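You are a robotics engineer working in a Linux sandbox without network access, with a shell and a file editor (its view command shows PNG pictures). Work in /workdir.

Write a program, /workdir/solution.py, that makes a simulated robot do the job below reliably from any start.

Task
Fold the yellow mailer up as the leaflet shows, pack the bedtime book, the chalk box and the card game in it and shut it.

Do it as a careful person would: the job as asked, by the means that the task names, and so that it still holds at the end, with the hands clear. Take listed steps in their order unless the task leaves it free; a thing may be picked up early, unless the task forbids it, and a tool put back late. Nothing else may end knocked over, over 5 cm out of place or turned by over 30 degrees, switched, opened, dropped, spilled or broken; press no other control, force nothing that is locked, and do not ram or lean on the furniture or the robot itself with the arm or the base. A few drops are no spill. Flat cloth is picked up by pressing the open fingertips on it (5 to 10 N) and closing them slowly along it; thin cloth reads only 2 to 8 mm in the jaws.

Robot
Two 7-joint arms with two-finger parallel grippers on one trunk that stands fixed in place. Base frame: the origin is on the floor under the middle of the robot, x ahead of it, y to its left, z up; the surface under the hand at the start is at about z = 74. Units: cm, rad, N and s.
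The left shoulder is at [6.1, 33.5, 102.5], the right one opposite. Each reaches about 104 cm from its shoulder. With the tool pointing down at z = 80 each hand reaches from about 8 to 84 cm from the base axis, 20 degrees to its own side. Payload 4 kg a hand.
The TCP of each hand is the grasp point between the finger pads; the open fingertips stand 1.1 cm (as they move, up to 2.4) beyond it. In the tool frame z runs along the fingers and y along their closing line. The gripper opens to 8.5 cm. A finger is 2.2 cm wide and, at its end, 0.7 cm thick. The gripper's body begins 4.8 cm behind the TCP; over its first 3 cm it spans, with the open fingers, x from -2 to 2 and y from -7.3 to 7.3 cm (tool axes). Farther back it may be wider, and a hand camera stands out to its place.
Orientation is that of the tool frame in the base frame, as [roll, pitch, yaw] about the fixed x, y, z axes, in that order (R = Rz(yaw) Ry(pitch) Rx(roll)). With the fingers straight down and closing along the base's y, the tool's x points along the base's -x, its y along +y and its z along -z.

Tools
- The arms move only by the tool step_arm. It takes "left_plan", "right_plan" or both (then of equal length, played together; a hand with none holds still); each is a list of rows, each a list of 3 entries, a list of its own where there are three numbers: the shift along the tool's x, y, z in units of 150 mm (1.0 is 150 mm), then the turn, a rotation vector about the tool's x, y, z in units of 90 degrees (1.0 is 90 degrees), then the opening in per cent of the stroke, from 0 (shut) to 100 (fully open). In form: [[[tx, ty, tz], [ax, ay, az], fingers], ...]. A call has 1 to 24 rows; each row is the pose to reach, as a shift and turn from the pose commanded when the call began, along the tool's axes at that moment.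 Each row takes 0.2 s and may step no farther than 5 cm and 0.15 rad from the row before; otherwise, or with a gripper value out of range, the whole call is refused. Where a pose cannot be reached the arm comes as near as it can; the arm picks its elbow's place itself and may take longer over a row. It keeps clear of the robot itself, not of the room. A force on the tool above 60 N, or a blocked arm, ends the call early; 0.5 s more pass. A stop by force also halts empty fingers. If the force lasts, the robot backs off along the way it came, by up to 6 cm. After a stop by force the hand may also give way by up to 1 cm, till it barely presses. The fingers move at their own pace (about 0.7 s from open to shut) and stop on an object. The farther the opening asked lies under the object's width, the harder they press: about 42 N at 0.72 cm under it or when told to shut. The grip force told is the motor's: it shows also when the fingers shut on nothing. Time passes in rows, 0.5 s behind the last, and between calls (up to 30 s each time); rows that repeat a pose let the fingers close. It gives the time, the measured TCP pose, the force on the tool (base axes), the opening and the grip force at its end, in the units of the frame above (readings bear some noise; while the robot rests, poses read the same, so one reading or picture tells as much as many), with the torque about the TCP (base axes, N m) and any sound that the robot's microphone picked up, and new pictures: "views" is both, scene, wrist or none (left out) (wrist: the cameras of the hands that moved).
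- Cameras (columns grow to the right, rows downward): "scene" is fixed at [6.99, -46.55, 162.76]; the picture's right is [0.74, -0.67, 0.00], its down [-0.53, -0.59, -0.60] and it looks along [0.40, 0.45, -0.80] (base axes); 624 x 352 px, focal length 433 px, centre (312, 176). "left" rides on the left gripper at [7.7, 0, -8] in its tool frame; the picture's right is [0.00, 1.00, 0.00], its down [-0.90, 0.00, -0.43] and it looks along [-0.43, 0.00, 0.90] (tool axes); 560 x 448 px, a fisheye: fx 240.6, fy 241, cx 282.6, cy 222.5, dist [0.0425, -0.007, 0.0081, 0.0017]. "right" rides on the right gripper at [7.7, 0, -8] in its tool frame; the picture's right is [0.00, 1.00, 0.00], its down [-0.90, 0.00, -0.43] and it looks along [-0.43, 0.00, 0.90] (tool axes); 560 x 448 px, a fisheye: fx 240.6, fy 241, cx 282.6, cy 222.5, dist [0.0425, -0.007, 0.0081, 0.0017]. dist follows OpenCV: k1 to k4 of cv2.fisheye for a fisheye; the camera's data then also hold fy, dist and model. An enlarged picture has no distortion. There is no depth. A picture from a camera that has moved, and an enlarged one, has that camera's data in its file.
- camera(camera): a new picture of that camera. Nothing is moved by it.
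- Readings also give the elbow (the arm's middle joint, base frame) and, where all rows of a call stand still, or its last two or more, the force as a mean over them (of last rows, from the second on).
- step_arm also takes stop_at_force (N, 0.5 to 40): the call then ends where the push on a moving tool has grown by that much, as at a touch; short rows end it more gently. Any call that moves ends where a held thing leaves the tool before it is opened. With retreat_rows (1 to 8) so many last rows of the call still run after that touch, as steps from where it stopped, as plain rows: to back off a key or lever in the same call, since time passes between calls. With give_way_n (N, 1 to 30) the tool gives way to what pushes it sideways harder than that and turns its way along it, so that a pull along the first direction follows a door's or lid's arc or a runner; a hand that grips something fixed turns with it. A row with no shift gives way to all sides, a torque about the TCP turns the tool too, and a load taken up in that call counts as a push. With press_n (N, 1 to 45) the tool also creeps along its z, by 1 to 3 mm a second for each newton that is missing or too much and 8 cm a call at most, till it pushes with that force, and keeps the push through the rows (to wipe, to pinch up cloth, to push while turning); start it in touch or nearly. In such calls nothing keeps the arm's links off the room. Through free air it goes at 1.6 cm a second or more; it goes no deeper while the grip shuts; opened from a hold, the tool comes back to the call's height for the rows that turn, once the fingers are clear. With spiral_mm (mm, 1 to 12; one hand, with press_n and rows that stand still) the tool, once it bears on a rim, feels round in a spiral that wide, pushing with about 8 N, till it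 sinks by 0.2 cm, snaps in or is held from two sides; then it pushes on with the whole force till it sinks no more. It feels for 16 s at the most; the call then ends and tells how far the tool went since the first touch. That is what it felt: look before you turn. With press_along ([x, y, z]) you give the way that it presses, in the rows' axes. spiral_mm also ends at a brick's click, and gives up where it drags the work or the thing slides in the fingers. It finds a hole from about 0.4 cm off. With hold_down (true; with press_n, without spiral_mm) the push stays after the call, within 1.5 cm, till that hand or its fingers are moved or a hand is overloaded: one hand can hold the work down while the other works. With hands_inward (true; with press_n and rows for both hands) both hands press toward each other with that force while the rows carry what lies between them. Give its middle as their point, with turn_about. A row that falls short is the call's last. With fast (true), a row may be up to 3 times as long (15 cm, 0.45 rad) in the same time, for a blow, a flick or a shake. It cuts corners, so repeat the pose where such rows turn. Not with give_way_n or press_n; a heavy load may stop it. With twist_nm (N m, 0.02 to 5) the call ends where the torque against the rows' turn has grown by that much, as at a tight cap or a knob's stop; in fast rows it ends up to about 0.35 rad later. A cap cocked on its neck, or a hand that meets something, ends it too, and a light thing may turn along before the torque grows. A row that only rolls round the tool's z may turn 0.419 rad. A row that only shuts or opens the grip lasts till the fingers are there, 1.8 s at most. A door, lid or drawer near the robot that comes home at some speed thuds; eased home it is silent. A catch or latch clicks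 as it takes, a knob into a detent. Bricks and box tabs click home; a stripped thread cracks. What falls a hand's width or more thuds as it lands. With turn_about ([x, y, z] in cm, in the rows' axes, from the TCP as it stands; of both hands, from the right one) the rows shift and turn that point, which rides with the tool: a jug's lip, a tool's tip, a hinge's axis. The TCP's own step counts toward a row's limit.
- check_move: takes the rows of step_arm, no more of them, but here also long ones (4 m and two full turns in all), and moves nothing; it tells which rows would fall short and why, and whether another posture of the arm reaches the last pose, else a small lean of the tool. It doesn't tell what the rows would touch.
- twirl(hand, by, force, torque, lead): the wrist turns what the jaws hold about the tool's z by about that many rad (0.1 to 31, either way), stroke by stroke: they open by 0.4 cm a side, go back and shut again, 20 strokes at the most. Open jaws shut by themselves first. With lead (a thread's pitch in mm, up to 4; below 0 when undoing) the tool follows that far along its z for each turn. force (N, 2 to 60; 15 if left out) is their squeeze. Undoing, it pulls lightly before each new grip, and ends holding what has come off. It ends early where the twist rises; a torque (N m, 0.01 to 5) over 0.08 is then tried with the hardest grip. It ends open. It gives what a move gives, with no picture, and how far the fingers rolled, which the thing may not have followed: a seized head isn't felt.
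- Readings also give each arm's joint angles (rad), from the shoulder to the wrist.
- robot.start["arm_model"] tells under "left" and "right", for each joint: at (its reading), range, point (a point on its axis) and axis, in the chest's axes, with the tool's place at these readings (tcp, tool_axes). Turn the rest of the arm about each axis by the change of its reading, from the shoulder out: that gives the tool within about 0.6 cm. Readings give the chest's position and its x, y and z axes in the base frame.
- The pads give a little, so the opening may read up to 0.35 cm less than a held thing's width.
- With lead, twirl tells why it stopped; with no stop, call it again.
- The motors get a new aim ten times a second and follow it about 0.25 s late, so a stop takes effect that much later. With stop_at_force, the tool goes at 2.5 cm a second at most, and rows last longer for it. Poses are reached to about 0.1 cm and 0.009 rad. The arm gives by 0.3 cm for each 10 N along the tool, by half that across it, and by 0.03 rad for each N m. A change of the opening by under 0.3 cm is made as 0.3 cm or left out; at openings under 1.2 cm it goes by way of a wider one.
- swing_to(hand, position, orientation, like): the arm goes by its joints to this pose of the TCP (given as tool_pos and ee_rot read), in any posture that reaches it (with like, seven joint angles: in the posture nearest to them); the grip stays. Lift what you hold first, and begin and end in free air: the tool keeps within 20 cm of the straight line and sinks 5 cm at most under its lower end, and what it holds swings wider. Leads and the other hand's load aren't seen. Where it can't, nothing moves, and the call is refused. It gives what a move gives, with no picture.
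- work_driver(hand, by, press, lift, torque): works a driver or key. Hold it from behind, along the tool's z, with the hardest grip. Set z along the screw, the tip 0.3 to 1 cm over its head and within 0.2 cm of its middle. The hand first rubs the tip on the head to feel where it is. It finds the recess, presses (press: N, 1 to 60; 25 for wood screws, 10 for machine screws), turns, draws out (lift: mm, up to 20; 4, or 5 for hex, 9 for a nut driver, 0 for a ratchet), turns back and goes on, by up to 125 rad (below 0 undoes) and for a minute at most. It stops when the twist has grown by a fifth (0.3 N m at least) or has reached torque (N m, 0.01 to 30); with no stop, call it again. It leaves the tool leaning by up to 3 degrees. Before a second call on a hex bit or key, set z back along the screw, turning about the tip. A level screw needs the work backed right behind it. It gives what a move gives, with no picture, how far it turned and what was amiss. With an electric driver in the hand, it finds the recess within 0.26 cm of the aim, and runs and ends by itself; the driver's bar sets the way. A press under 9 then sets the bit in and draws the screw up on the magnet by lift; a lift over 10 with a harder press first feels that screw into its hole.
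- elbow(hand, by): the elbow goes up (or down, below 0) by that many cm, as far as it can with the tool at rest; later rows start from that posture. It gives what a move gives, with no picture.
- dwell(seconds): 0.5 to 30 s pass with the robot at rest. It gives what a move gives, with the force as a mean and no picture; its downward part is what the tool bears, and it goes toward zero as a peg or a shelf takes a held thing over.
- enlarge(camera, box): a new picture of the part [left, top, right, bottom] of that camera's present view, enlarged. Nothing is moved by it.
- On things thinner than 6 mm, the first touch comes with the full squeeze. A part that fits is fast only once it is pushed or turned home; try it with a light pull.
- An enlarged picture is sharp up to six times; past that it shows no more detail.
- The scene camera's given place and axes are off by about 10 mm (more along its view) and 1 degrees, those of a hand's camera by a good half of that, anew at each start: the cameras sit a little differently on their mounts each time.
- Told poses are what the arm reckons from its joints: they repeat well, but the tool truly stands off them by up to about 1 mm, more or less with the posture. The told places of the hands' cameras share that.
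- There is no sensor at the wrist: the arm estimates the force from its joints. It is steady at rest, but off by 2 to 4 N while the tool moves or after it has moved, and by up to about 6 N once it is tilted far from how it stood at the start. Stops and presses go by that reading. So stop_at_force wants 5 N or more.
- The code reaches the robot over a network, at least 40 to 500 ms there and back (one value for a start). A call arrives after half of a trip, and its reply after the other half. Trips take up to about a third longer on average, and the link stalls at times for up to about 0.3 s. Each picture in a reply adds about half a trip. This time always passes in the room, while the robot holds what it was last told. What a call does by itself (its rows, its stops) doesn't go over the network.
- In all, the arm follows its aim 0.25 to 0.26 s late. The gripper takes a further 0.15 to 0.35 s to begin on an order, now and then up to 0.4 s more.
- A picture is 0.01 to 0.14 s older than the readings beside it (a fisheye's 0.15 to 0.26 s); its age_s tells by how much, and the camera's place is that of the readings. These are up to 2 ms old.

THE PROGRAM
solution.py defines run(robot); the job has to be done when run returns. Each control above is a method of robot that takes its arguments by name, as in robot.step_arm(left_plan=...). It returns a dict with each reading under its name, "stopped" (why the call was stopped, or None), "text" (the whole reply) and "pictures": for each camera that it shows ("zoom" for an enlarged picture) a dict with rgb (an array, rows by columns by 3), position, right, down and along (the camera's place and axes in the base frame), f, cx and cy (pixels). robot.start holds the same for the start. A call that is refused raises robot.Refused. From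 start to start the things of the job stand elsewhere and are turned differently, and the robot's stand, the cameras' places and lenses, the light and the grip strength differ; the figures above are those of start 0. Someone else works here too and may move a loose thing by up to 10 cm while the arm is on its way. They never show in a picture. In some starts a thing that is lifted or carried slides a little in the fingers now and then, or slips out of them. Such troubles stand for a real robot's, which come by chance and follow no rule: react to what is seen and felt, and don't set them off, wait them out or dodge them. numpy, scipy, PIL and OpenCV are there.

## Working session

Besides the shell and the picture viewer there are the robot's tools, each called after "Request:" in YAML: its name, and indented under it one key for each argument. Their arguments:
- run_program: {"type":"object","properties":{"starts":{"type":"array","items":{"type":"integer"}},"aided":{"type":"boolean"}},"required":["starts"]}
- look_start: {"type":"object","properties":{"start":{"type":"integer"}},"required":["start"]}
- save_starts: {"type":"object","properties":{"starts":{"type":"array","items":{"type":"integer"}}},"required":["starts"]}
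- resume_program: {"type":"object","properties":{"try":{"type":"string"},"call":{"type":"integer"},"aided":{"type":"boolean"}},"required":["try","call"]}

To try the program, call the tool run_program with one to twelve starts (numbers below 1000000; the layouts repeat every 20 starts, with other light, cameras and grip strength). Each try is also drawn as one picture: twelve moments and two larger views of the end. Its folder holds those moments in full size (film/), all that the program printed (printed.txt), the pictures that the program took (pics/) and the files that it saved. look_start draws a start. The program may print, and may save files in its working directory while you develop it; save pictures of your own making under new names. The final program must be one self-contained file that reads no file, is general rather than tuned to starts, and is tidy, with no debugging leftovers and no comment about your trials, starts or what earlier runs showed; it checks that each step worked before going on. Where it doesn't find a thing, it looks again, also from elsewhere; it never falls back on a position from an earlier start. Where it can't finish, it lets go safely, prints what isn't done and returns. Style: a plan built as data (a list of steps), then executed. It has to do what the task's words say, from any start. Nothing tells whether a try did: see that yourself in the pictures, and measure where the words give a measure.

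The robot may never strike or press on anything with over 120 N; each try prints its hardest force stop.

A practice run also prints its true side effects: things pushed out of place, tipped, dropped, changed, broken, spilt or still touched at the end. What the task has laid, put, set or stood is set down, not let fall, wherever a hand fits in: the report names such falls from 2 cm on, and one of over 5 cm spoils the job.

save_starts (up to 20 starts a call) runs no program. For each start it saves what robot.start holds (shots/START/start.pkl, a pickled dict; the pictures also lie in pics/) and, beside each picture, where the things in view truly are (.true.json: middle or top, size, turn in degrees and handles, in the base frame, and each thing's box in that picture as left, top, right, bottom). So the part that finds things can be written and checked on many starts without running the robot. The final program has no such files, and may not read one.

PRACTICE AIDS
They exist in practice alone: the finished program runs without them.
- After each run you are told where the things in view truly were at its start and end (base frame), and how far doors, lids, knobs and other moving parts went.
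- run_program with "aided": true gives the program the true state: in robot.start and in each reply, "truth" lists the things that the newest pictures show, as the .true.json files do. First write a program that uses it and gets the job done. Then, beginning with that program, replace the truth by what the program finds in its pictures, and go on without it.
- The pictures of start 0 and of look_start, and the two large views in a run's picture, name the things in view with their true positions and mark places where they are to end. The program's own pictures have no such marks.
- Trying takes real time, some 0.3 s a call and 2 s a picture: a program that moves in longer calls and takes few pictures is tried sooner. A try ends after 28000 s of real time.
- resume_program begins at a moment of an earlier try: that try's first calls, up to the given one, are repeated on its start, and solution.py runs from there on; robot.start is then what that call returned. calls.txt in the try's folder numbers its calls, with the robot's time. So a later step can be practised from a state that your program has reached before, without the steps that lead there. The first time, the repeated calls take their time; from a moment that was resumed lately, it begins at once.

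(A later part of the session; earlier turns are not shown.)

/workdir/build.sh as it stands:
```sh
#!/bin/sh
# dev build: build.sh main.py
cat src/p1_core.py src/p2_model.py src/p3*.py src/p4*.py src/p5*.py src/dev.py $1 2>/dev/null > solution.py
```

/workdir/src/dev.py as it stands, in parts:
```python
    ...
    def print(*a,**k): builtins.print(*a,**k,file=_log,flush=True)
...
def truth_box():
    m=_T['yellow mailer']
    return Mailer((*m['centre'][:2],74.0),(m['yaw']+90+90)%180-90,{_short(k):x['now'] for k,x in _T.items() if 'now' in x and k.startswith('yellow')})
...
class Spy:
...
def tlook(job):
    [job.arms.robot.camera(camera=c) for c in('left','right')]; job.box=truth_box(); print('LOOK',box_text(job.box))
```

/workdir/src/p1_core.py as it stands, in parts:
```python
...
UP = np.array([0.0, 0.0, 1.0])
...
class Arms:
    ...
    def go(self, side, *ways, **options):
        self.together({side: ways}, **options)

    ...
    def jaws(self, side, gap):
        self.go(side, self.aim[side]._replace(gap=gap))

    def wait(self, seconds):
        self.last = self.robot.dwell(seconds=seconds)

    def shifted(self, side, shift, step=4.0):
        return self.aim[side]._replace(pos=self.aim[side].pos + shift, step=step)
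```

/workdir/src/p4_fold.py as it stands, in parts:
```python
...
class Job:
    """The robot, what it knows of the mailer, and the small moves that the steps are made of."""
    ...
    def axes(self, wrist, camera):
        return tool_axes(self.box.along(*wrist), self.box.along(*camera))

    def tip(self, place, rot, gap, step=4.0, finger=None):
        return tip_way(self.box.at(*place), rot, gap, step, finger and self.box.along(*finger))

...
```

```bash
cd /workdir && ./lg 1 190
```

```text
runs/025_start1/ 06:49:50
[1] square:8 t5 L[-2  3 16] g2.1 e130 R[-3 -4 16] g2.0 e131 (44.3 11.9 0.0 -29 t0)   
[2] square:9 t9 L[ 4 -4 20] g2.0 e132 R[ -1 -10  15] g2.0 e118 (44.5 25.1 0.0 -2 t0)   
[3] square:10 t13 L[ 0  2 -1] g3.5 e130 R[-1 -1 -1] g3.5 e143 (44.3 25.3 0.1 -2 t0)   
LOOK (44.3 25.3 -2.0) 
[6] raise_front:3 t18 L[-3  2 24] g5.2 e123 (44.3 25.3 0.0 -2 t0)   
[7] lift_edge:8 t24 R[-10   0   5] g3.6 e125 (44.3 25.3 0.0 -2 t0)   
[8] lift_edge:9 t27 R[-11  -3   8] g3.7 e127 (44.5 25.3 0.0 -1 t0) f=61  
[9] lift_edge:11 t30 L[ 0  3 23] g5.2 e123 R[-11  -3   8] g3.7 e127 (44.5 25.3 0.0 -1 t0)   
[10] lift_edge:12 t33 R[0 2 3] g3.5 e126 (44.5 25.3 0.0 -1 t0) f=20  
[11] raise_front:10 t35 R[-1  1  0] g0.0 e129 (44.5 25.3 0.0 -1 t0) f=25  
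[12] raise_front:12 t40 R[-12  -8  28] g0.0 e123 (44.5 25.3 0.0 -1 t0) f=148 rfe=-28 lfe=-28  
[13] raise_front:13 t50 L[ 0  3 23] g5.2 e123 R[-4 -1 14] g0.0 e122 (44.5 25.3 0.0 -1 t0) f=160 rfe=-74 lfe=-74  
[14] raise_front:14 t54 R[-1 -2 -1] g3.5 e136 (44.5 25.3 0.0 -1 t0) f=95 lfe=-41  
LOOK (44.5 25.3 -1.0) f=95 lfe=-42 rfe=-74
[17] lift_edge:8 t61 R[ -2 -13   6] g3.8 e123 (44.5 25.3 0.0 -1 t0)   
[18] lift_edge:9 t63 R[-2 -9 12] g3.7 e123 (44.5 25.3 0.0 -1 t0) rbe=66  
[19] lift_edge:11 t67 L[ 0  3 23] g5.2 e123 R[-2 -9 13] g3.6 e123 (44.5 25.3 0.0 -1 t0) rbe=68  
[20] lift_edge:12 t69 R[0 1 2] g3.5 e125 (44.5 25.3 0.0 -1 t0) rbe=26  
[21] raise_back:3 t71 R[ 0 -2  0] g3.5 e116 (44.5 25.3 0.0 -1 t0) rbe=38  
[22] raise_back:4 t72 R[-1 -3  0] g0.3 e115 (44.5 25.3 0.0 -1 t0) rbe=55  
[23] raise_back:5 t74 L[ 1  2 -2] g4.9 e125 (44.5 25.4 0.1 -1 t0)  ['stopped in row 4 (left hand): the held thing left the tool; the commanded pose is now the measured one'] 
[24] raise_back:5 t78 L[-4  4 26] g8.6 e120 (44.5 25.4 0.1 -1 t0)   
[25] raise_back:7 t83 R[ 1 -1 -1] g0.3 e99 (44.4 25.3 0.1 -1 t1) rbe=3 rfe=-41 b=82  
[26] raise_back:7 t88 R[  2 -11  18] g0.7 e125 (44.1 25.3 0.1 -2 t0) rbe=-50 lbe=-22 b=147  
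[27] raise_back:8 t98 L[-3  3 26] g8.6 e120 R[  1 -10  18] g0.6 e125 (44.1 25.3 0.1 -2 t0) lbe=-28  
[28] raise_back:9 t102 R[-3 -4 -3] g0.3 e99 (44.4 25.4 0.5 -1 t1) lt=1 rbe=-3 li=3 lo=-5 lbe=-13 b=97  
[29] raise_back:10 t104 R[-1 -4 -2] g3.5 e99 (44.4 25.3 0.0 -1 t0) lt=0 rbe=-12 li=0 lo=0 b=88  
[30] raise_back:11 t107 R[-2 -1 -1] g3.5 e135 (44.4 25.3 0.1 -1 t0)   
LOOK (44.4 25.3 -1.0) f=95 b=87 lfe=-42 lbe=-14 rfe=-42 rbe=-12
[33] fold_ear:10 t111 R[-2 -4 -1] g0.0 e105 (44.4 25.3 0.1 -1 t0)   
[34] fold_ear:11 t116 R[-2 -3  0] g0.0 e120 (44.4 25.3 0.0 -1 t0) rbe=146 b=80  
[35] fold_ear:12 t122 L[-3  2 26] g8.6 e120 R[-2 -3  0] g0.0 e120 (44.4 25.3 0.0 -1 t0)   
[36] fold_ear:13 t126 R[-1 -3 -1] g0.0 e121 (44.4 25.3 0.1 -1 t0) rbe=86  
LOOK (44.4 25.3 -1.0) f=95 b=79 lfe=-42 lbe=-14 rfe=-42 rbe=86
[39] fold_ear:10 t130 R[ 1 -4  1] g0.0 e129 (44.4 25.3 0.1 -1 t0)   
[40] fold_ear:11 t134 R[ 0 -3  0] g0.0 e120 (47.6 26.6 0.1 8 t0) rfe=3 f=119 lbe=-11  
[41] fold_ear:12 t141 L[-2  7 24] g8.7 e120 R[ 0 -3  0] g0.0 e120 (47.6 26.6 0.1 8 t0)   
[42] fold_ear:13 t144 R[-1 -2 -1] g0.0 e129 (47.6 26.6 0.1 8 t0) f=95  
LOOK (47.6 26.6 8.0) f=119 b=79 lfe=-42 lbe=-12 rfe=4 rbe=86
[45] hold_front:3 t148 R[-1 -3  1] g4.0 e123 (47.6 26.6 0.1 8 t0)   
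[46] hold_front:4 t150 R[-1 -3  1] g0.3 e123 (47.6 26.6 0.1 8 t0) f=89  
[47] hold_front:5 t153 L[0 2 0] g3.5 e137 (47.6 26.6 0.1 8 t0)   
LOOK (47.6 26.6 8.0) f=90 b=81 lfe=-42 lbe=-12 rfe=4 rbe=86
[50] fold_ear:10 t157 L[ 2  2 -1] g0.0 e115 (47.6 26.6 0.1 8 t0)   
[51] fold_ear:11 t162 L[ 0  2 -1] g0.0 e122 (47.7 26.5 0.1 8 t0) lbe=144  
[52] fold_ear:12 t168 L[ 0  2 -1] g0.0 e122 R[-1 -4  1] g0.3 e123 (47.7 26.5 0.1 8 t0) lbe=143 b=77  
[53] fold_ear:13 t172 L[ 2  3 -3] g0.0 e125 (47.6 26.6 0.1 8 t0) lbe=84  
LOOK (47.6 26.6 8.0) f=90 b=77 lfe=-42 lbe=84 rfe=4 rbe=86
[56] fold_ear:10 t176 L[ 0  2 -1] g0.0 e132 (47.6 26.6 0.1 8 t0)   
[57] fold_ear:11 t180 L[0 3 0] g0.0 e128 (47.6 26.5 0.1 8 t0) lfe=153 lbe=102  
[58] fold_ear:12 t187 L[0 2 0] g0.0 e128 R[-2 -4  1] g0.3 e123 (47.6 26.6 0.1 8 t0)   
[59] fold_ear:13 t190 L[ 0  2 -2] g0.0 e132 (47.6 26.6 0.1 8 t0) lfe=90 lbe=84 b=75  
LOOK (47.6 26.6 8.0) f=90 b=76 lfe=90 lbe=84 rfe=4 rbe=86
[62] stand_back:9 t194 L[ 0  2 -1] g6.0 e122 (47.6 26.6 0.1 8 t0)   
[63] stand_back:11 t196 L[ 1  3 -2] g2.0 e122 (47.7 26.5 0.1 8 t0) lw=-3 b=84  
[64] stand_back:12 t202 L[ 2  0 -1] g0.4 e122 (47.6 26.7 0.1 9 t0) lw=-27 b=89  
[65] stand_back:13 t205 L[ 2  0 -1] g0.4 e122 R[-2  0  2] g0.3 e123 (47.6 26.7 0.1 9 t0)   
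[66] stand_back:14 t207 L[ 1 -1 -2] g0.3 e127 (47.5 26.7 0.1 9 t0) lw=-11  
[67] stand_back:15 t209 L[ 1  1 -2] g5.0 e127 (47.6 26.6 0.1 8 t0)   
[68] stand_back:16 t211 L[ 1  1 -2] g3.5 e137 (47.6 26.6 0.1 8 t0) b=87  
LOOK (47.6 26.6 8.0) f=90 b=87 lfe=90 lbe=84 lw=-11 rfe=4 rbe=86
[71] roll_side:20 t214 L[ 2  1 -1] g0.0 e130 R[-2 -2  0] g0.3 e120 (47.6 26.2 0.9 8 t4) ro=2  
[72] roll_side:21 t217 L[ 1  2 -3] g0.0 e122 (47.6 26.1 0.9 8 t4) li=8 lt=8 lo=13  
[73] roll_side:22 t219 R[-1 -6  2] g0.3 e123 (47.6 26.5 0.1 8 t0) ro=0 lo=23  
[74] roll_side:23 t222 L[0 1 0] g0.0 e140 (47.5 26.5 0.1 8 t0) li=5 lt=6 lo=89 lbe=89 b=85  
[75] roll_side:24 t226 L[2 0 3] g3.9 e139 (47.6 26.6 0.0 8 t0) lt=96 li=38  
[76] roll_side:27 t227 L[ 1 -3  2] g2.5 e139 (47.5 26.6 0.0 8 t0) lt=97 li=56  
[77] roll_side:27 t229 L[ 1 -2  1] g2.0 e139 (47.5 26.7 0.1 8 t0) li=65  
[78] roll_side:27 t230 L[ 2 -4  1] g2.0 e139 (47.4 26.8 0.1 8 t0) lt=94 li=68  
[79] roll_side:27 t232 L[ 2 -7  1] g2.0 e139 (47.4 26.9 0.1 8 t0)   
LOOK (47.4 26.9 8.0) f=90 b=86 lfe=90 lbe=90 lw=-11 lo=89 lt=93 li=71 rfe=4 rbe=86
[82] let_go:1 t235 R[-1 -3  0] g4.0 e123 (47.4 27.1 0.1 8 t0) lt=92 li=71  
[83] let_go:2 t238 R[ 0 -2  0] g3.5 e132 (47.3 27.1 0.1 8 t0)   
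LOOK (47.3 27.1 8.0) f=90 b=86 lfe=90 lbe=90 lw=-11 lo=89 lt=92 li=73 rfe=4 rbe=86
[86] stand_back:9 t242 R[ 0 -3 -1] g6.0 e116 (47.3 27.1 0.1 8 t0)   
[87] stand_back:11 t243 R[-1 -3  1] g2.0 e110 (47.3 27.1 0.1 8 t0) rw=-4 li=73  
[88] stand_back:12 t245 R[-1  0  1] g0.3 e109 (47.3 26.9 0.1 7 t0) lt=90 rw=-28 b=88 l=1  
[89] stand_back:13 t249 L[ 2 -2  1] g1.9 e139 R[-1  0  2] g0.3 e109 (47.3 26.9 0.1 7 t0) li=76  
[90] stand_back:14 t250 R[ 2  1 -1] g0.3 e116 (47.3 26.9 0.1 7 t0) lt=87 rw=-10 li=78  
[91] stand_back:15 t252 R[ 0 -2  0] g5.0 e116 (47.2 27.0 0.1 7 t0)   
[92] stand_back:16 t255 R[ 0 -1 -1] g3.5 e132 (47.2 27.0 0.1 7 t0)   
LOOK (47.2 27.0 7.0) f=90 b=90 lfe=90 lbe=90 lw=-11 lo=89 lt=87 li=80 rfe=4 rbe=86 rw=-11
[95] roll_side:20 t259 L[ 1  0 -1] g1.4 e138 R[ 0  0 -1] g0.0 e129 (47.5 27.4 0.1 9 t0) lt=72 li=100  
[96] roll_side:21 t262 R[-2 -2 -1] g0.0 e126 (47.5 27.5 0.1 9 t0)   
[97] roll_side:22 t263 L[0 1 0] g1.3 e139 (47.4 26.9 0.1 8 t0)   
[98] roll_side:23 t266 R[-1  0  1] g0.0 e130 (47.4 26.8 0.1 8 t0) lt=70 li=104  
[99] roll_side:24 t269 R[1 0 0] g3.9 e125 (47.4 26.8 0.1 8 t0) li=105  
[100] roll_side:27 t271 R[0 2 0] g2.6 e125 (47.4 26.8 0.1 8 t0)   
[101] roll_side:27 t272 R[ 0  2 -1] g1.9 e125 (47.4 26.8 0.1 8 t0)   
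[102] roll_side:27 t273 R[ 0  1 -1] g1.3 e126 (47.4 26.8 0.1 8 t0)   
[103] roll_side:27 t275 R[-1  1  0] g0.9 e126 (47.4 26.8 0.1 8 t0)   
LOOK (47.4 26.8 8.0) f=90 b=89 lfe=90 lbe=90 lw=-11 lo=90 lt=70 li=107 rfe=4 rbe=86 rw=-11
```

View /workdir/runs/025_start1/film.png

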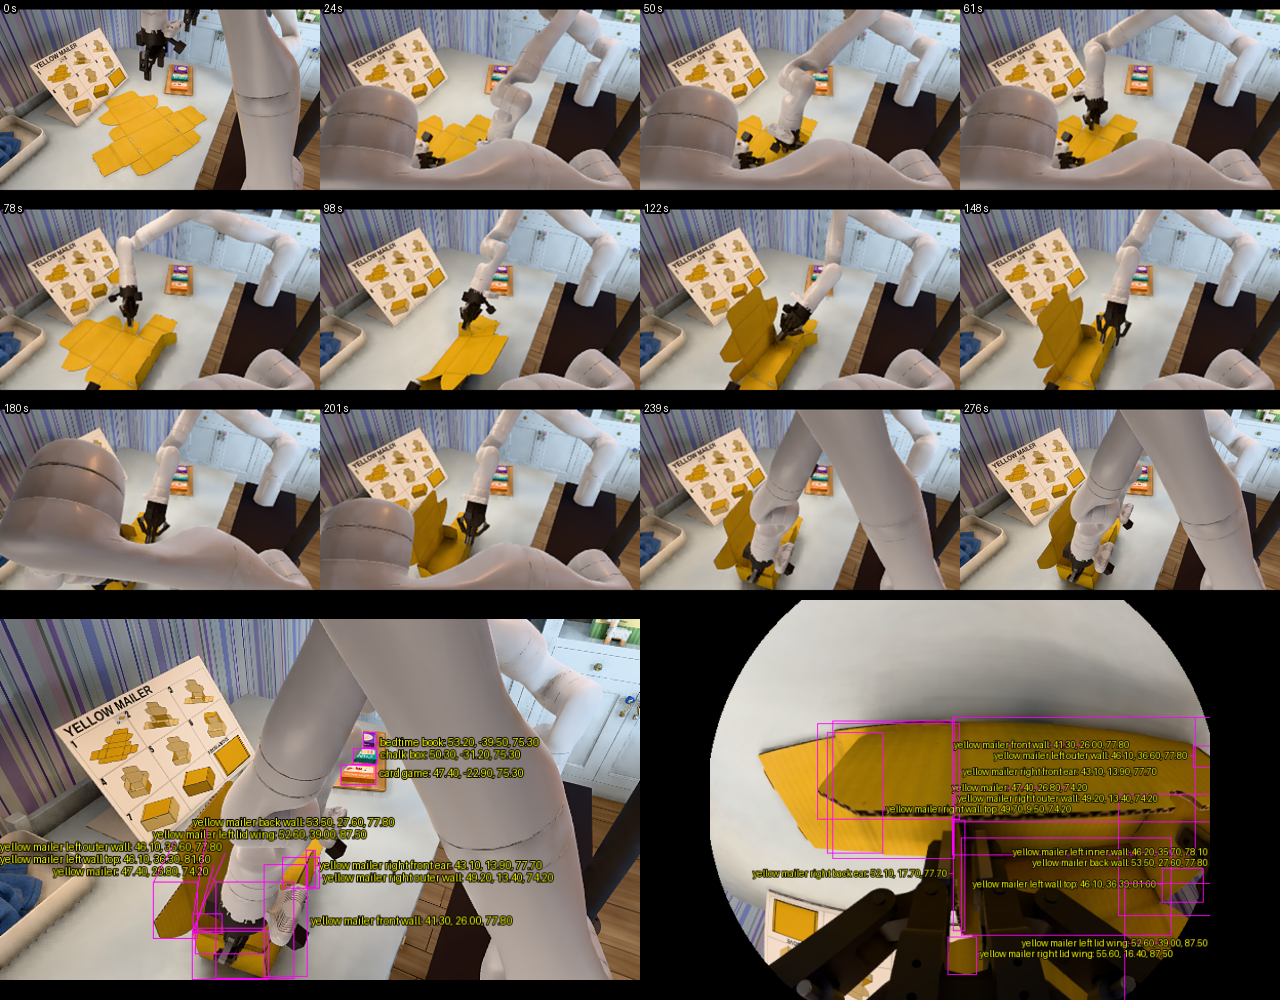

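```bash
cd /workdir && sed -n 73,82p runs/025_start1/calls.txt | cut -c1-200; cat > e.py <<'EOF'
def run(robot):
    job=Job(Spy(robot)); job.box=truth_box(); a=job.arms; side=1
    upright = job.axes((-0.27, 0, 1), (-1, 0, 0))
    try:
        a.aim[-1]=a.aim[-1]._replace(gap=0)
        for gap,z in ((3.5,4.2),(3.0,4.2),(3.2,3.0),(3.4,1.5),(2.6,1.5),(2.0,1.5),(1.5,1.5),(1.0,1.5),(0.3,1.5)):
            a.go(side, *[job.tip((-0.5, side * (10.05 - max(gap,1.0) / 2), z), upright, gap,0.6)] * 2)
            print(a.last['left_grip_force'])
        a.wait(3)
        print(a.last['text'])
        a.jaws(side,3)
        a.wait(2)
        a.go(side,a.shifted(side,9*UP,1.5))
        tlook(job)
        a.jaws(side,0)
        for z in (8.4,8.0,7.7,7.4,7.0,6.6):
            a.go(side,job.tip((-0.5,9.4,z),upright,0,0.3))
        a.go(side,a.shifted(side,5*UP,1.5))
        a.wait(3)
        tlook(job)
    except Failed as e: print('FAIL',e)
EOF
./build.sh e.py
```

```text
73 218.9 s step_arm
74 222.2 s step_arm
75 225.5 s step_arm
76 226.8 s step_arm
77 228.6 s step_arm
78 230.3 s step_arm
79 231.5 s step_arm
80 231.9 s camera
81 232.4 s camera
82 235.4 s step_arm
```

Request:
resume_program:
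  try: "025_start1"
  call: 75
  aided: true

```text
start 1: the program crashed; ended at 226 s after 0 calls; force stops 0; side effects: parcel front is still touched; parcel left inner is still touched; picture: runs/026_start1/film.png
truly, at the start (base frame, cm): yellow mailer middle [44.3, 11.9, 74.1], turned -119.0 degrees; bedtime book middle [53.2, -39.5, 75.3], turned 109.0 degrees; yellow mailer inside top [44.6, 11.7, 74.3], turned -119.0 degrees; chalk box middle [50.3, -31.2, 75.3], turned 19.0 degrees; card game middle [47.4, -22.9, 75.3], turned 19.0 degrees; yellow mailer back wall middle [52.9, 7.2, 74.1], turned to -0.0 degrees (shut 90.0, open 0.0); gift tray middle [50.3, -31.2, 74.5], turned 19.0 degrees; yellow mailer front wall middle [35.7, 16.6, 74.1], turned to 0.0 degrees (shut 90.0, open 0.0); yellow mailer right outer wall middle [37.8, 0.0, 74.1], turned to 0.0 degrees (shut 90.0, open 0.0); yellow mailer left outer wall middle [50.7, 23.8, 74.1], turned to 0.0 degrees (shut 90.0, open 0.0); yellow mailer right back ear middle [46.9, -3.5, 74.1], turned to 0.0 degrees (shut 90.0, open 0.0); yellow mailer left back ear middle [58.6, 18.1, 74.1], turned to 0.0 degrees (shut 90.0, open 0.0); yellow mailer right front ear middle [29.9, 5.8, 74.1], turned to -0.0 degrees (shut 90.0, open 0.0); yellow mailer left front ear middle [41.6, 27.3, 74.1], turned to -0.0 degrees (shut 90.0, open 0.0); yellow mailer right wall top middle [35.9, -3.5, 74.1], turned to 0.0 degrees (shut 90.0, open 0.0); yellow mailer left wall top middle [52.6, 27.3, 74.1], turned to 0.0 degrees (shut 90.0, open 0.0)
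truly, at the end (base frame, cm): yellow mailer middle [47.6, 26.6, 74.1], turned -82.0 degrees; bedtime book middle [53.2, -39.5, 75.3], turned 109.0 degrees; yellow mailer inside top [48.0, 26.6, 74.3], turned -82.0 degrees; chalk box middle [50.3, -31.2, 75.3], turned 19.0 degrees; card game middle [47.4, -22.9, 75.3], turned 19.0 degrees; yellow mailer left wall top middle [46.2, 35.9, 81.4], turned to 96.2 degrees (shut 90.0, open 0.0); yellow mailer left inner wall middle [46.6, 33.1, 78.8], turned to 38.6 degrees (shut 90.0, open 0.0); yellow mailer left outer wall middle [46.2, 36.3, 77.8], turned to 90.2 degrees (shut 90.0, open 0.0); yellow mailer left front ear middle [42.9, 35.5, 77.7], turned to 90.3 degrees (shut 90.0, open 0.0); yellow mailer left back ear middle [49.9, 36.5, 77.9], turned to 89.8 degrees (shut 90.0, open 0.0); yellow mailer right front ear middle [43.4, 13.6, 77.7], turned to 3.7 degrees (shut 90.0, open 0.0); yellow mailer front wall middle [41.5, 25.7, 77.8], turned to 89.9 degrees (shut 90.0, open 0.0); yellow mailer right back ear middle [52.6, 17.5, 77.9], turned to 85.8 degrees (shut 90.0, open 0.0); yellow mailer left lid wing middle [53.6, 38.9, 87.4], turned to -11.3 degrees (shut 90.0, open 0.0); yellow mailer right outer wall middle [49.4, 13.2, 74.2], turned to 0.4 degrees (shut 90.0, open 0.0); yellow mailer back wall middle [53.9, 27.5, 77.8], turned to 85.4 degrees (shut 90.0, open 0.0)
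truly, parts that move: yellow mailer back wall turns from 90 (shut) to 0 (open) degrees: -0 at the start, -0 to 89.7 on the way, 85.4 at the end; yellow mailer front wall turns from 90 (shut) to 0 (open) degrees: 0 at the start, 0 to 160 on the way, 89.9 at the end; yellow mailer right outer wall turns from 90 (shut) to 0 (open) degrees: 0 at the start, -1 to 2.4 on the way, 0.4 at the end; yellow mailer left outer wall turns from 90 (shut) to 0 (open) degrees: 0 at the start, -5.7 to 90.2 on the way, 90.2 at the end; yellow mailer right back ear turns from 90 (shut) to 0 (open) degrees: 0 at the start, -51 to 146.9 on the way, 85.8 at the end; yellow mailer left back ear turns from 90 (shut) to 0 (open) degrees: 0 at the start, -28.9 to 144.7 on the way, 89.8 at the end; yellow mailer right front ear turns from 90 (shut) to 0 (open) degrees: -0 at the start, -74.3 to 3.7 on the way, 3.7 at the end; yellow mailer left front ear turns from 90 (shut) to 0 (open) degrees: -0 at the start, -74.3 to 153.3 on the way, 90.3 at the end
Traceback (most recent call last):
  File "solution.py", line 493, in run
    job=Job(Spy(robot)); job.box=truth_box(); a=job.arms; side=1
  File "solution.py", line 251, in __init__
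    self.eyes = Eyes(robot, self.arms)
                ^^^^
NameError: name 'Eyes' is not defined. Did you mean: 'bytes'?
```

```bash
cd /workdir && ./lg 1 190
```

```text
runs/026_start1/ 06:57:03
```

```bash
cd /workdir && echo "if 'Eyes' not in globals(): Eyes=TruthEyes" >> src/dev.py && ./build.sh e.py && python3 -m pyflakes solution.py | head
```

```text
(no output)
```

Request:
resume_program:
  try: "025_start1"
  call: 75
  aided: true

```text
start 1: the program ran to its end; ended at 268 s after 26 calls; force stops 0; side effects: parcel front is still touched; picture: runs/027_start1/film.png
truly, at the start (base frame, cm): yellow mailer middle [44.3, 11.9, 74.1], turned -119.0 degrees; bedtime book middle [53.2, -39.5, 75.3], turned 109.0 degrees; yellow mailer inside top [44.6, 11.7, 74.3], turned -119.0 degrees; chalk box middle [50.3, -31.2, 75.3], turned 19.0 degrees; card game middle [47.4, -22.9, 75.3], turned 19.0 degrees; yellow mailer back wall middle [52.9, 7.2, 74.1], turned to -0.0 degrees (shut 90.0, open 0.0); gift tray middle [50.3, -31.2, 74.5], turned 19.0 degrees; yellow mailer front wall middle [35.7, 16.6, 74.1], turned to 0.0 degrees (shut 90.0, open 0.0); yellow mailer right outer wall middle [37.8, 0.0, 74.1], turned to 0.0 degrees (shut 90.0, open 0.0); yellow mailer left outer wall middle [50.7, 23.8, 74.1], turned to 0.0 degrees (shut 90.0, open 0.0); yellow mailer right back ear middle [46.9, -3.5, 74.1], turned to 0.0 degrees (shut 90.0, open 0.0); yellow mailer left back ear middle [58.6, 18.1, 74.1], turned to 0.0 degrees (shut 90.0, open 0.0); yellow mailer right front ear middle [29.9, 5.8, 74.1], turned to -0.0 degrees (shut 90.0, open 0.0); yellow mailer left front ear middle [41.6, 27.3, 74.1], turned to -0.0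 degrees (shut 90.0, open 0.0); yellow mailer right wall top middle [35.9, -3.5, 74.1], turned to 0.0 degrees (shut 90.0, open 0.0); yellow mailer left wall top middle [52.6, 27.3, 74.1], turned to 0.0 degrees (shut 90.0, open 0.0)
truly, at the end (base frame, cm): yellow mailer middle [47.5, 26.5, 74.2], turned -82.0 degrees; bedtime book middle [53.2, -39.5, 75.3], turned 109.0 degrees; yellow mailer inside top [47.9, 26.6, 74.3], turned -82.0 degrees; chalk box middle [50.3, -31.2, 75.3], turned 19.0 degrees; card game middle [47.4, -22.9, 75.3], turned 19.0 degrees; yellow mailer left wall top middle [46.2, 36.0, 81.4], turned to 93.5 degrees (shut 90.0, open 0.0); yellow mailer right front ear middle [43.4, 13.6, 77.7], turned to 3.7 degrees (shut 90.0, open 0.0); yellow mailer front wall middle [41.4, 25.7, 77.8], turned to 90.0 degrees (shut 90.0, open 0.0); yellow mailer left lid wing middle [52.9, 38.8, 87.4], turned to -11.3 degrees (shut 90.0, open 0.0); yellow mailer left inner wall middle [46.2, 35.6, 77.8], turned to 85.9 degrees (shut 90.0, open 0.0); yellow mailer left outer wall middle [46.1, 36.3, 77.8], turned to 89.6 degrees (shut 90.0, open 0.0); yellow mailer left front ear middle [42.8, 35.5, 77.7], turned to 89.6 degrees (shut 90.0, open 0.0); yellow mailer right back ear middle [52.4, 17.5, 77.8], turned to 85.8 degrees (shut 90.0, open 0.0); yellow mailer left back ear middle [49.6, 36.5, 77.8], turned to 89.5 degrees (shut 90.0, open 0.0); yellow mailer right outer wall middle [49.5, 13.2, 74.2], turned to 0.4 degrees (shut 90.0, open 0.0); yellow mailer lid middle [54.0, 27.5, 87.4], turned to 0.7 degrees (shut 90.0, open 0.0)
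truly, parts that move: yellow mailer back wall turns from 90 (shut) to 0 (open) degrees: -0 at the start, -0 to 88 on the way, 88 at the end; yellow mailer front wall turns from 90 (shut) to 0 (open) degrees: 0 at the start, 0 to 90 on the way, 90 at the end; yellow mailer right outer wall turns from 90 (shut) to 0 (open) degrees: 0 at the start, 0 to 0.4 on the way, 0.4 at the end; yellow mailer left outer wall turns from 90 (shut) to 0 (open) degrees: 0 at the start, 0 to 90.3 on the way, 89.6 at the end; yellow mailer right back ear turns from 90 (shut) to 0 (open) degrees: 0 at the start, 0 to 85.8 on the way, 85.8 at the end; yellow mailer left back ear turns from 90 (shut) to 0 (open) degrees: 0 at the start, 0 to 90.9 on the way, 89.5 at the end; yellow mailer right front ear turns from 90 (shut) to 0 (open) degrees: -0 at the start, -0 to 3.7 on the way, 3.7 at the end; yellow mailer left front ear turns from 90 (shut) to 0 (open) degrees: -0 at the start, -0 to 90.3 on the way, 89.6 at the end
```

```bash
cd /workdir && ./lg 1 190
```

```text
runs/027_start1/ 06:59:34
[1] run:6 t227 L[ 2 -1  3] g3.5 e139 (47.5 26.6 0.0 8 t0) lt=97 li=46 lo=90 lfe=90 lbe=89 rfe=3 f=89 rbe=85 b=85 lw=-11  
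0.8
[2] run:6 t228 L[ 1 -2  1] g3.0 e139 (47.5 26.6 0.1 8 t0) li=50  
1.3
[3] run:6 t230 L[ 0 -2  0] g3.4 e138 (47.5 26.6 0.0 8 t0) li=56  
0.9
[4] run:6 t231 L[1 2 2] g3.4 e137 (47.5 26.5 0.1 8 t0) li=61  
1.2
[5] run:6 t233 L[ 1 -2  1] g2.8 e137 (47.5 26.6 0.1 8 t0) li=75 lt=88  
4.5
[6] run:6 t235 L[ 0 -4  2] g2.2 e137 (47.5 26.7 0.1 8 t0) li=90 lt=79  
7.8
[7] run:6 t237 L[ 0 -4  4] g1.6 e138 (47.5 26.7 0.0 8 t0) li=101 lt=72  
3.9
[8] run:6 t238 L[ 0 -4  4] g1.1 e138 (47.5 26.7 0.0 8 t0) li=108 lt=69  
3.7
[9] run:6 t240 L[ 0 -4  4] g0.9 e137 (47.5 26.7 0.0 8 t0)   
17.0
[10] run:8 t244 L[ 0 -4  4] g0.9 e138 R[-1  0  1] g0.3 e123 (47.5 26.7 0.0 8 t0)   
clock: 243.8
left_tool_pos: [45.11, 35.93, 77.87]
left_ee_rot: [3.142, 0.259, -2.999]
left_force: [-0.3, -3.5, 3.7]
left_mean force: [-0.36, -3.44, 3.58]
left_torque: [0.09, 0.18, 0.11]
left_finger_gap: 0.91
left_grip_force: 17.1
left_joint angles: [-0.098, 0.569, -0.047, 2.292, 1.101, 0.052, 1.963]
left_elbow: [28.5, 35.69, 138.0]
right_tool_pos: [42.33, 19.58, 80.6]
right_ee_rot: [3.14, -0.705, 1.714]
right_force: [-1.4, -0.1, 0.6]
right_mean force: [-1.34, -0.11, 0.64]
right_torque: [0.29, -0.24, -0.08]
right_finger_gap: 0.31
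right_grip_force: 18.2
right_joint angles: [0.244, 1.061, -0.801, 1.609, 0.188, 0.286, 0.956]
right_elbow: [41.57, -24.91, 123.41]
chest position: [-0.02, -0.01, 102.49]
chest axes: [[1.0, 0.0, 0.0001], [0.0, 1.0, 0.0], [-0.0001, 0.0, 1.0]]
[11] run:10 t246 L[1 0 0] g3.0 e138 (47.6 26.5 0.1 8 t0) li=102 lt=76  
[12] run:11 t249 L[1 0 0] g3.0 e138 R[-1 -3  1] g0.3 e123 (47.5 26.5 0.1 8 t0)   
[13] run:12 t251 L[ 1  0 -1] g3.0 e141 (47.5 26.5 0.1 8 t0)   
LOOK (47.5 26.5 8.0) f=90 b=86 lfe=90 lbe=90 lw=-11 lo=90 lt=78 li=102 rfe=4 rbe=86
[16] run:14 t253 L[ 1  0 -1] g0.0 e141 (47.5 26.5 0.1 8 t0)   
[17] run:16 t256 L[0 0 1] g0.0 e140 (47.5 26.5 0.1 8 t0)   
[18] run:16 t257 L[2 1 1] g0.0 e140 (47.5 26.5 0.1 8 t0) lt=79 li=99  
[19] run:16 t258 L[0 1 7] g0.0 e140 (47.5 26.5 0.0 8 t0) b=87 ['heard: click, click'] 
[20] run:16 t259 L[-1  0 15] g0.0 e140 (47.5 26.5 0.1 8 t0)   
[21] run:16 t260 L[-4  0 23] g0.0 e140 (47.5 26.5 0.1 8 t0) lt=87 li=92  
[22] run:16 t262 L[-6  1 34] g0.0 e140 (47.5 26.5 0.1 8 t0) lt=94 li=85  
[23] run:17 t263 L[1 1 0] g0.0 e141 (47.5 26.5 0.1 8 t0)   
[24] run:18 t267 L[1 1 0] g0.0 e141 R[-2 -4  1] g0.3 e123 (47.5 26.5 0.1 8 t0)   
LOOK (47.5 26.5 8.0) f=90 b=88 lfe=90 lbe=90 lw=-11 lo=90 lt=94 li=86 rfe=4 rbe=86
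```

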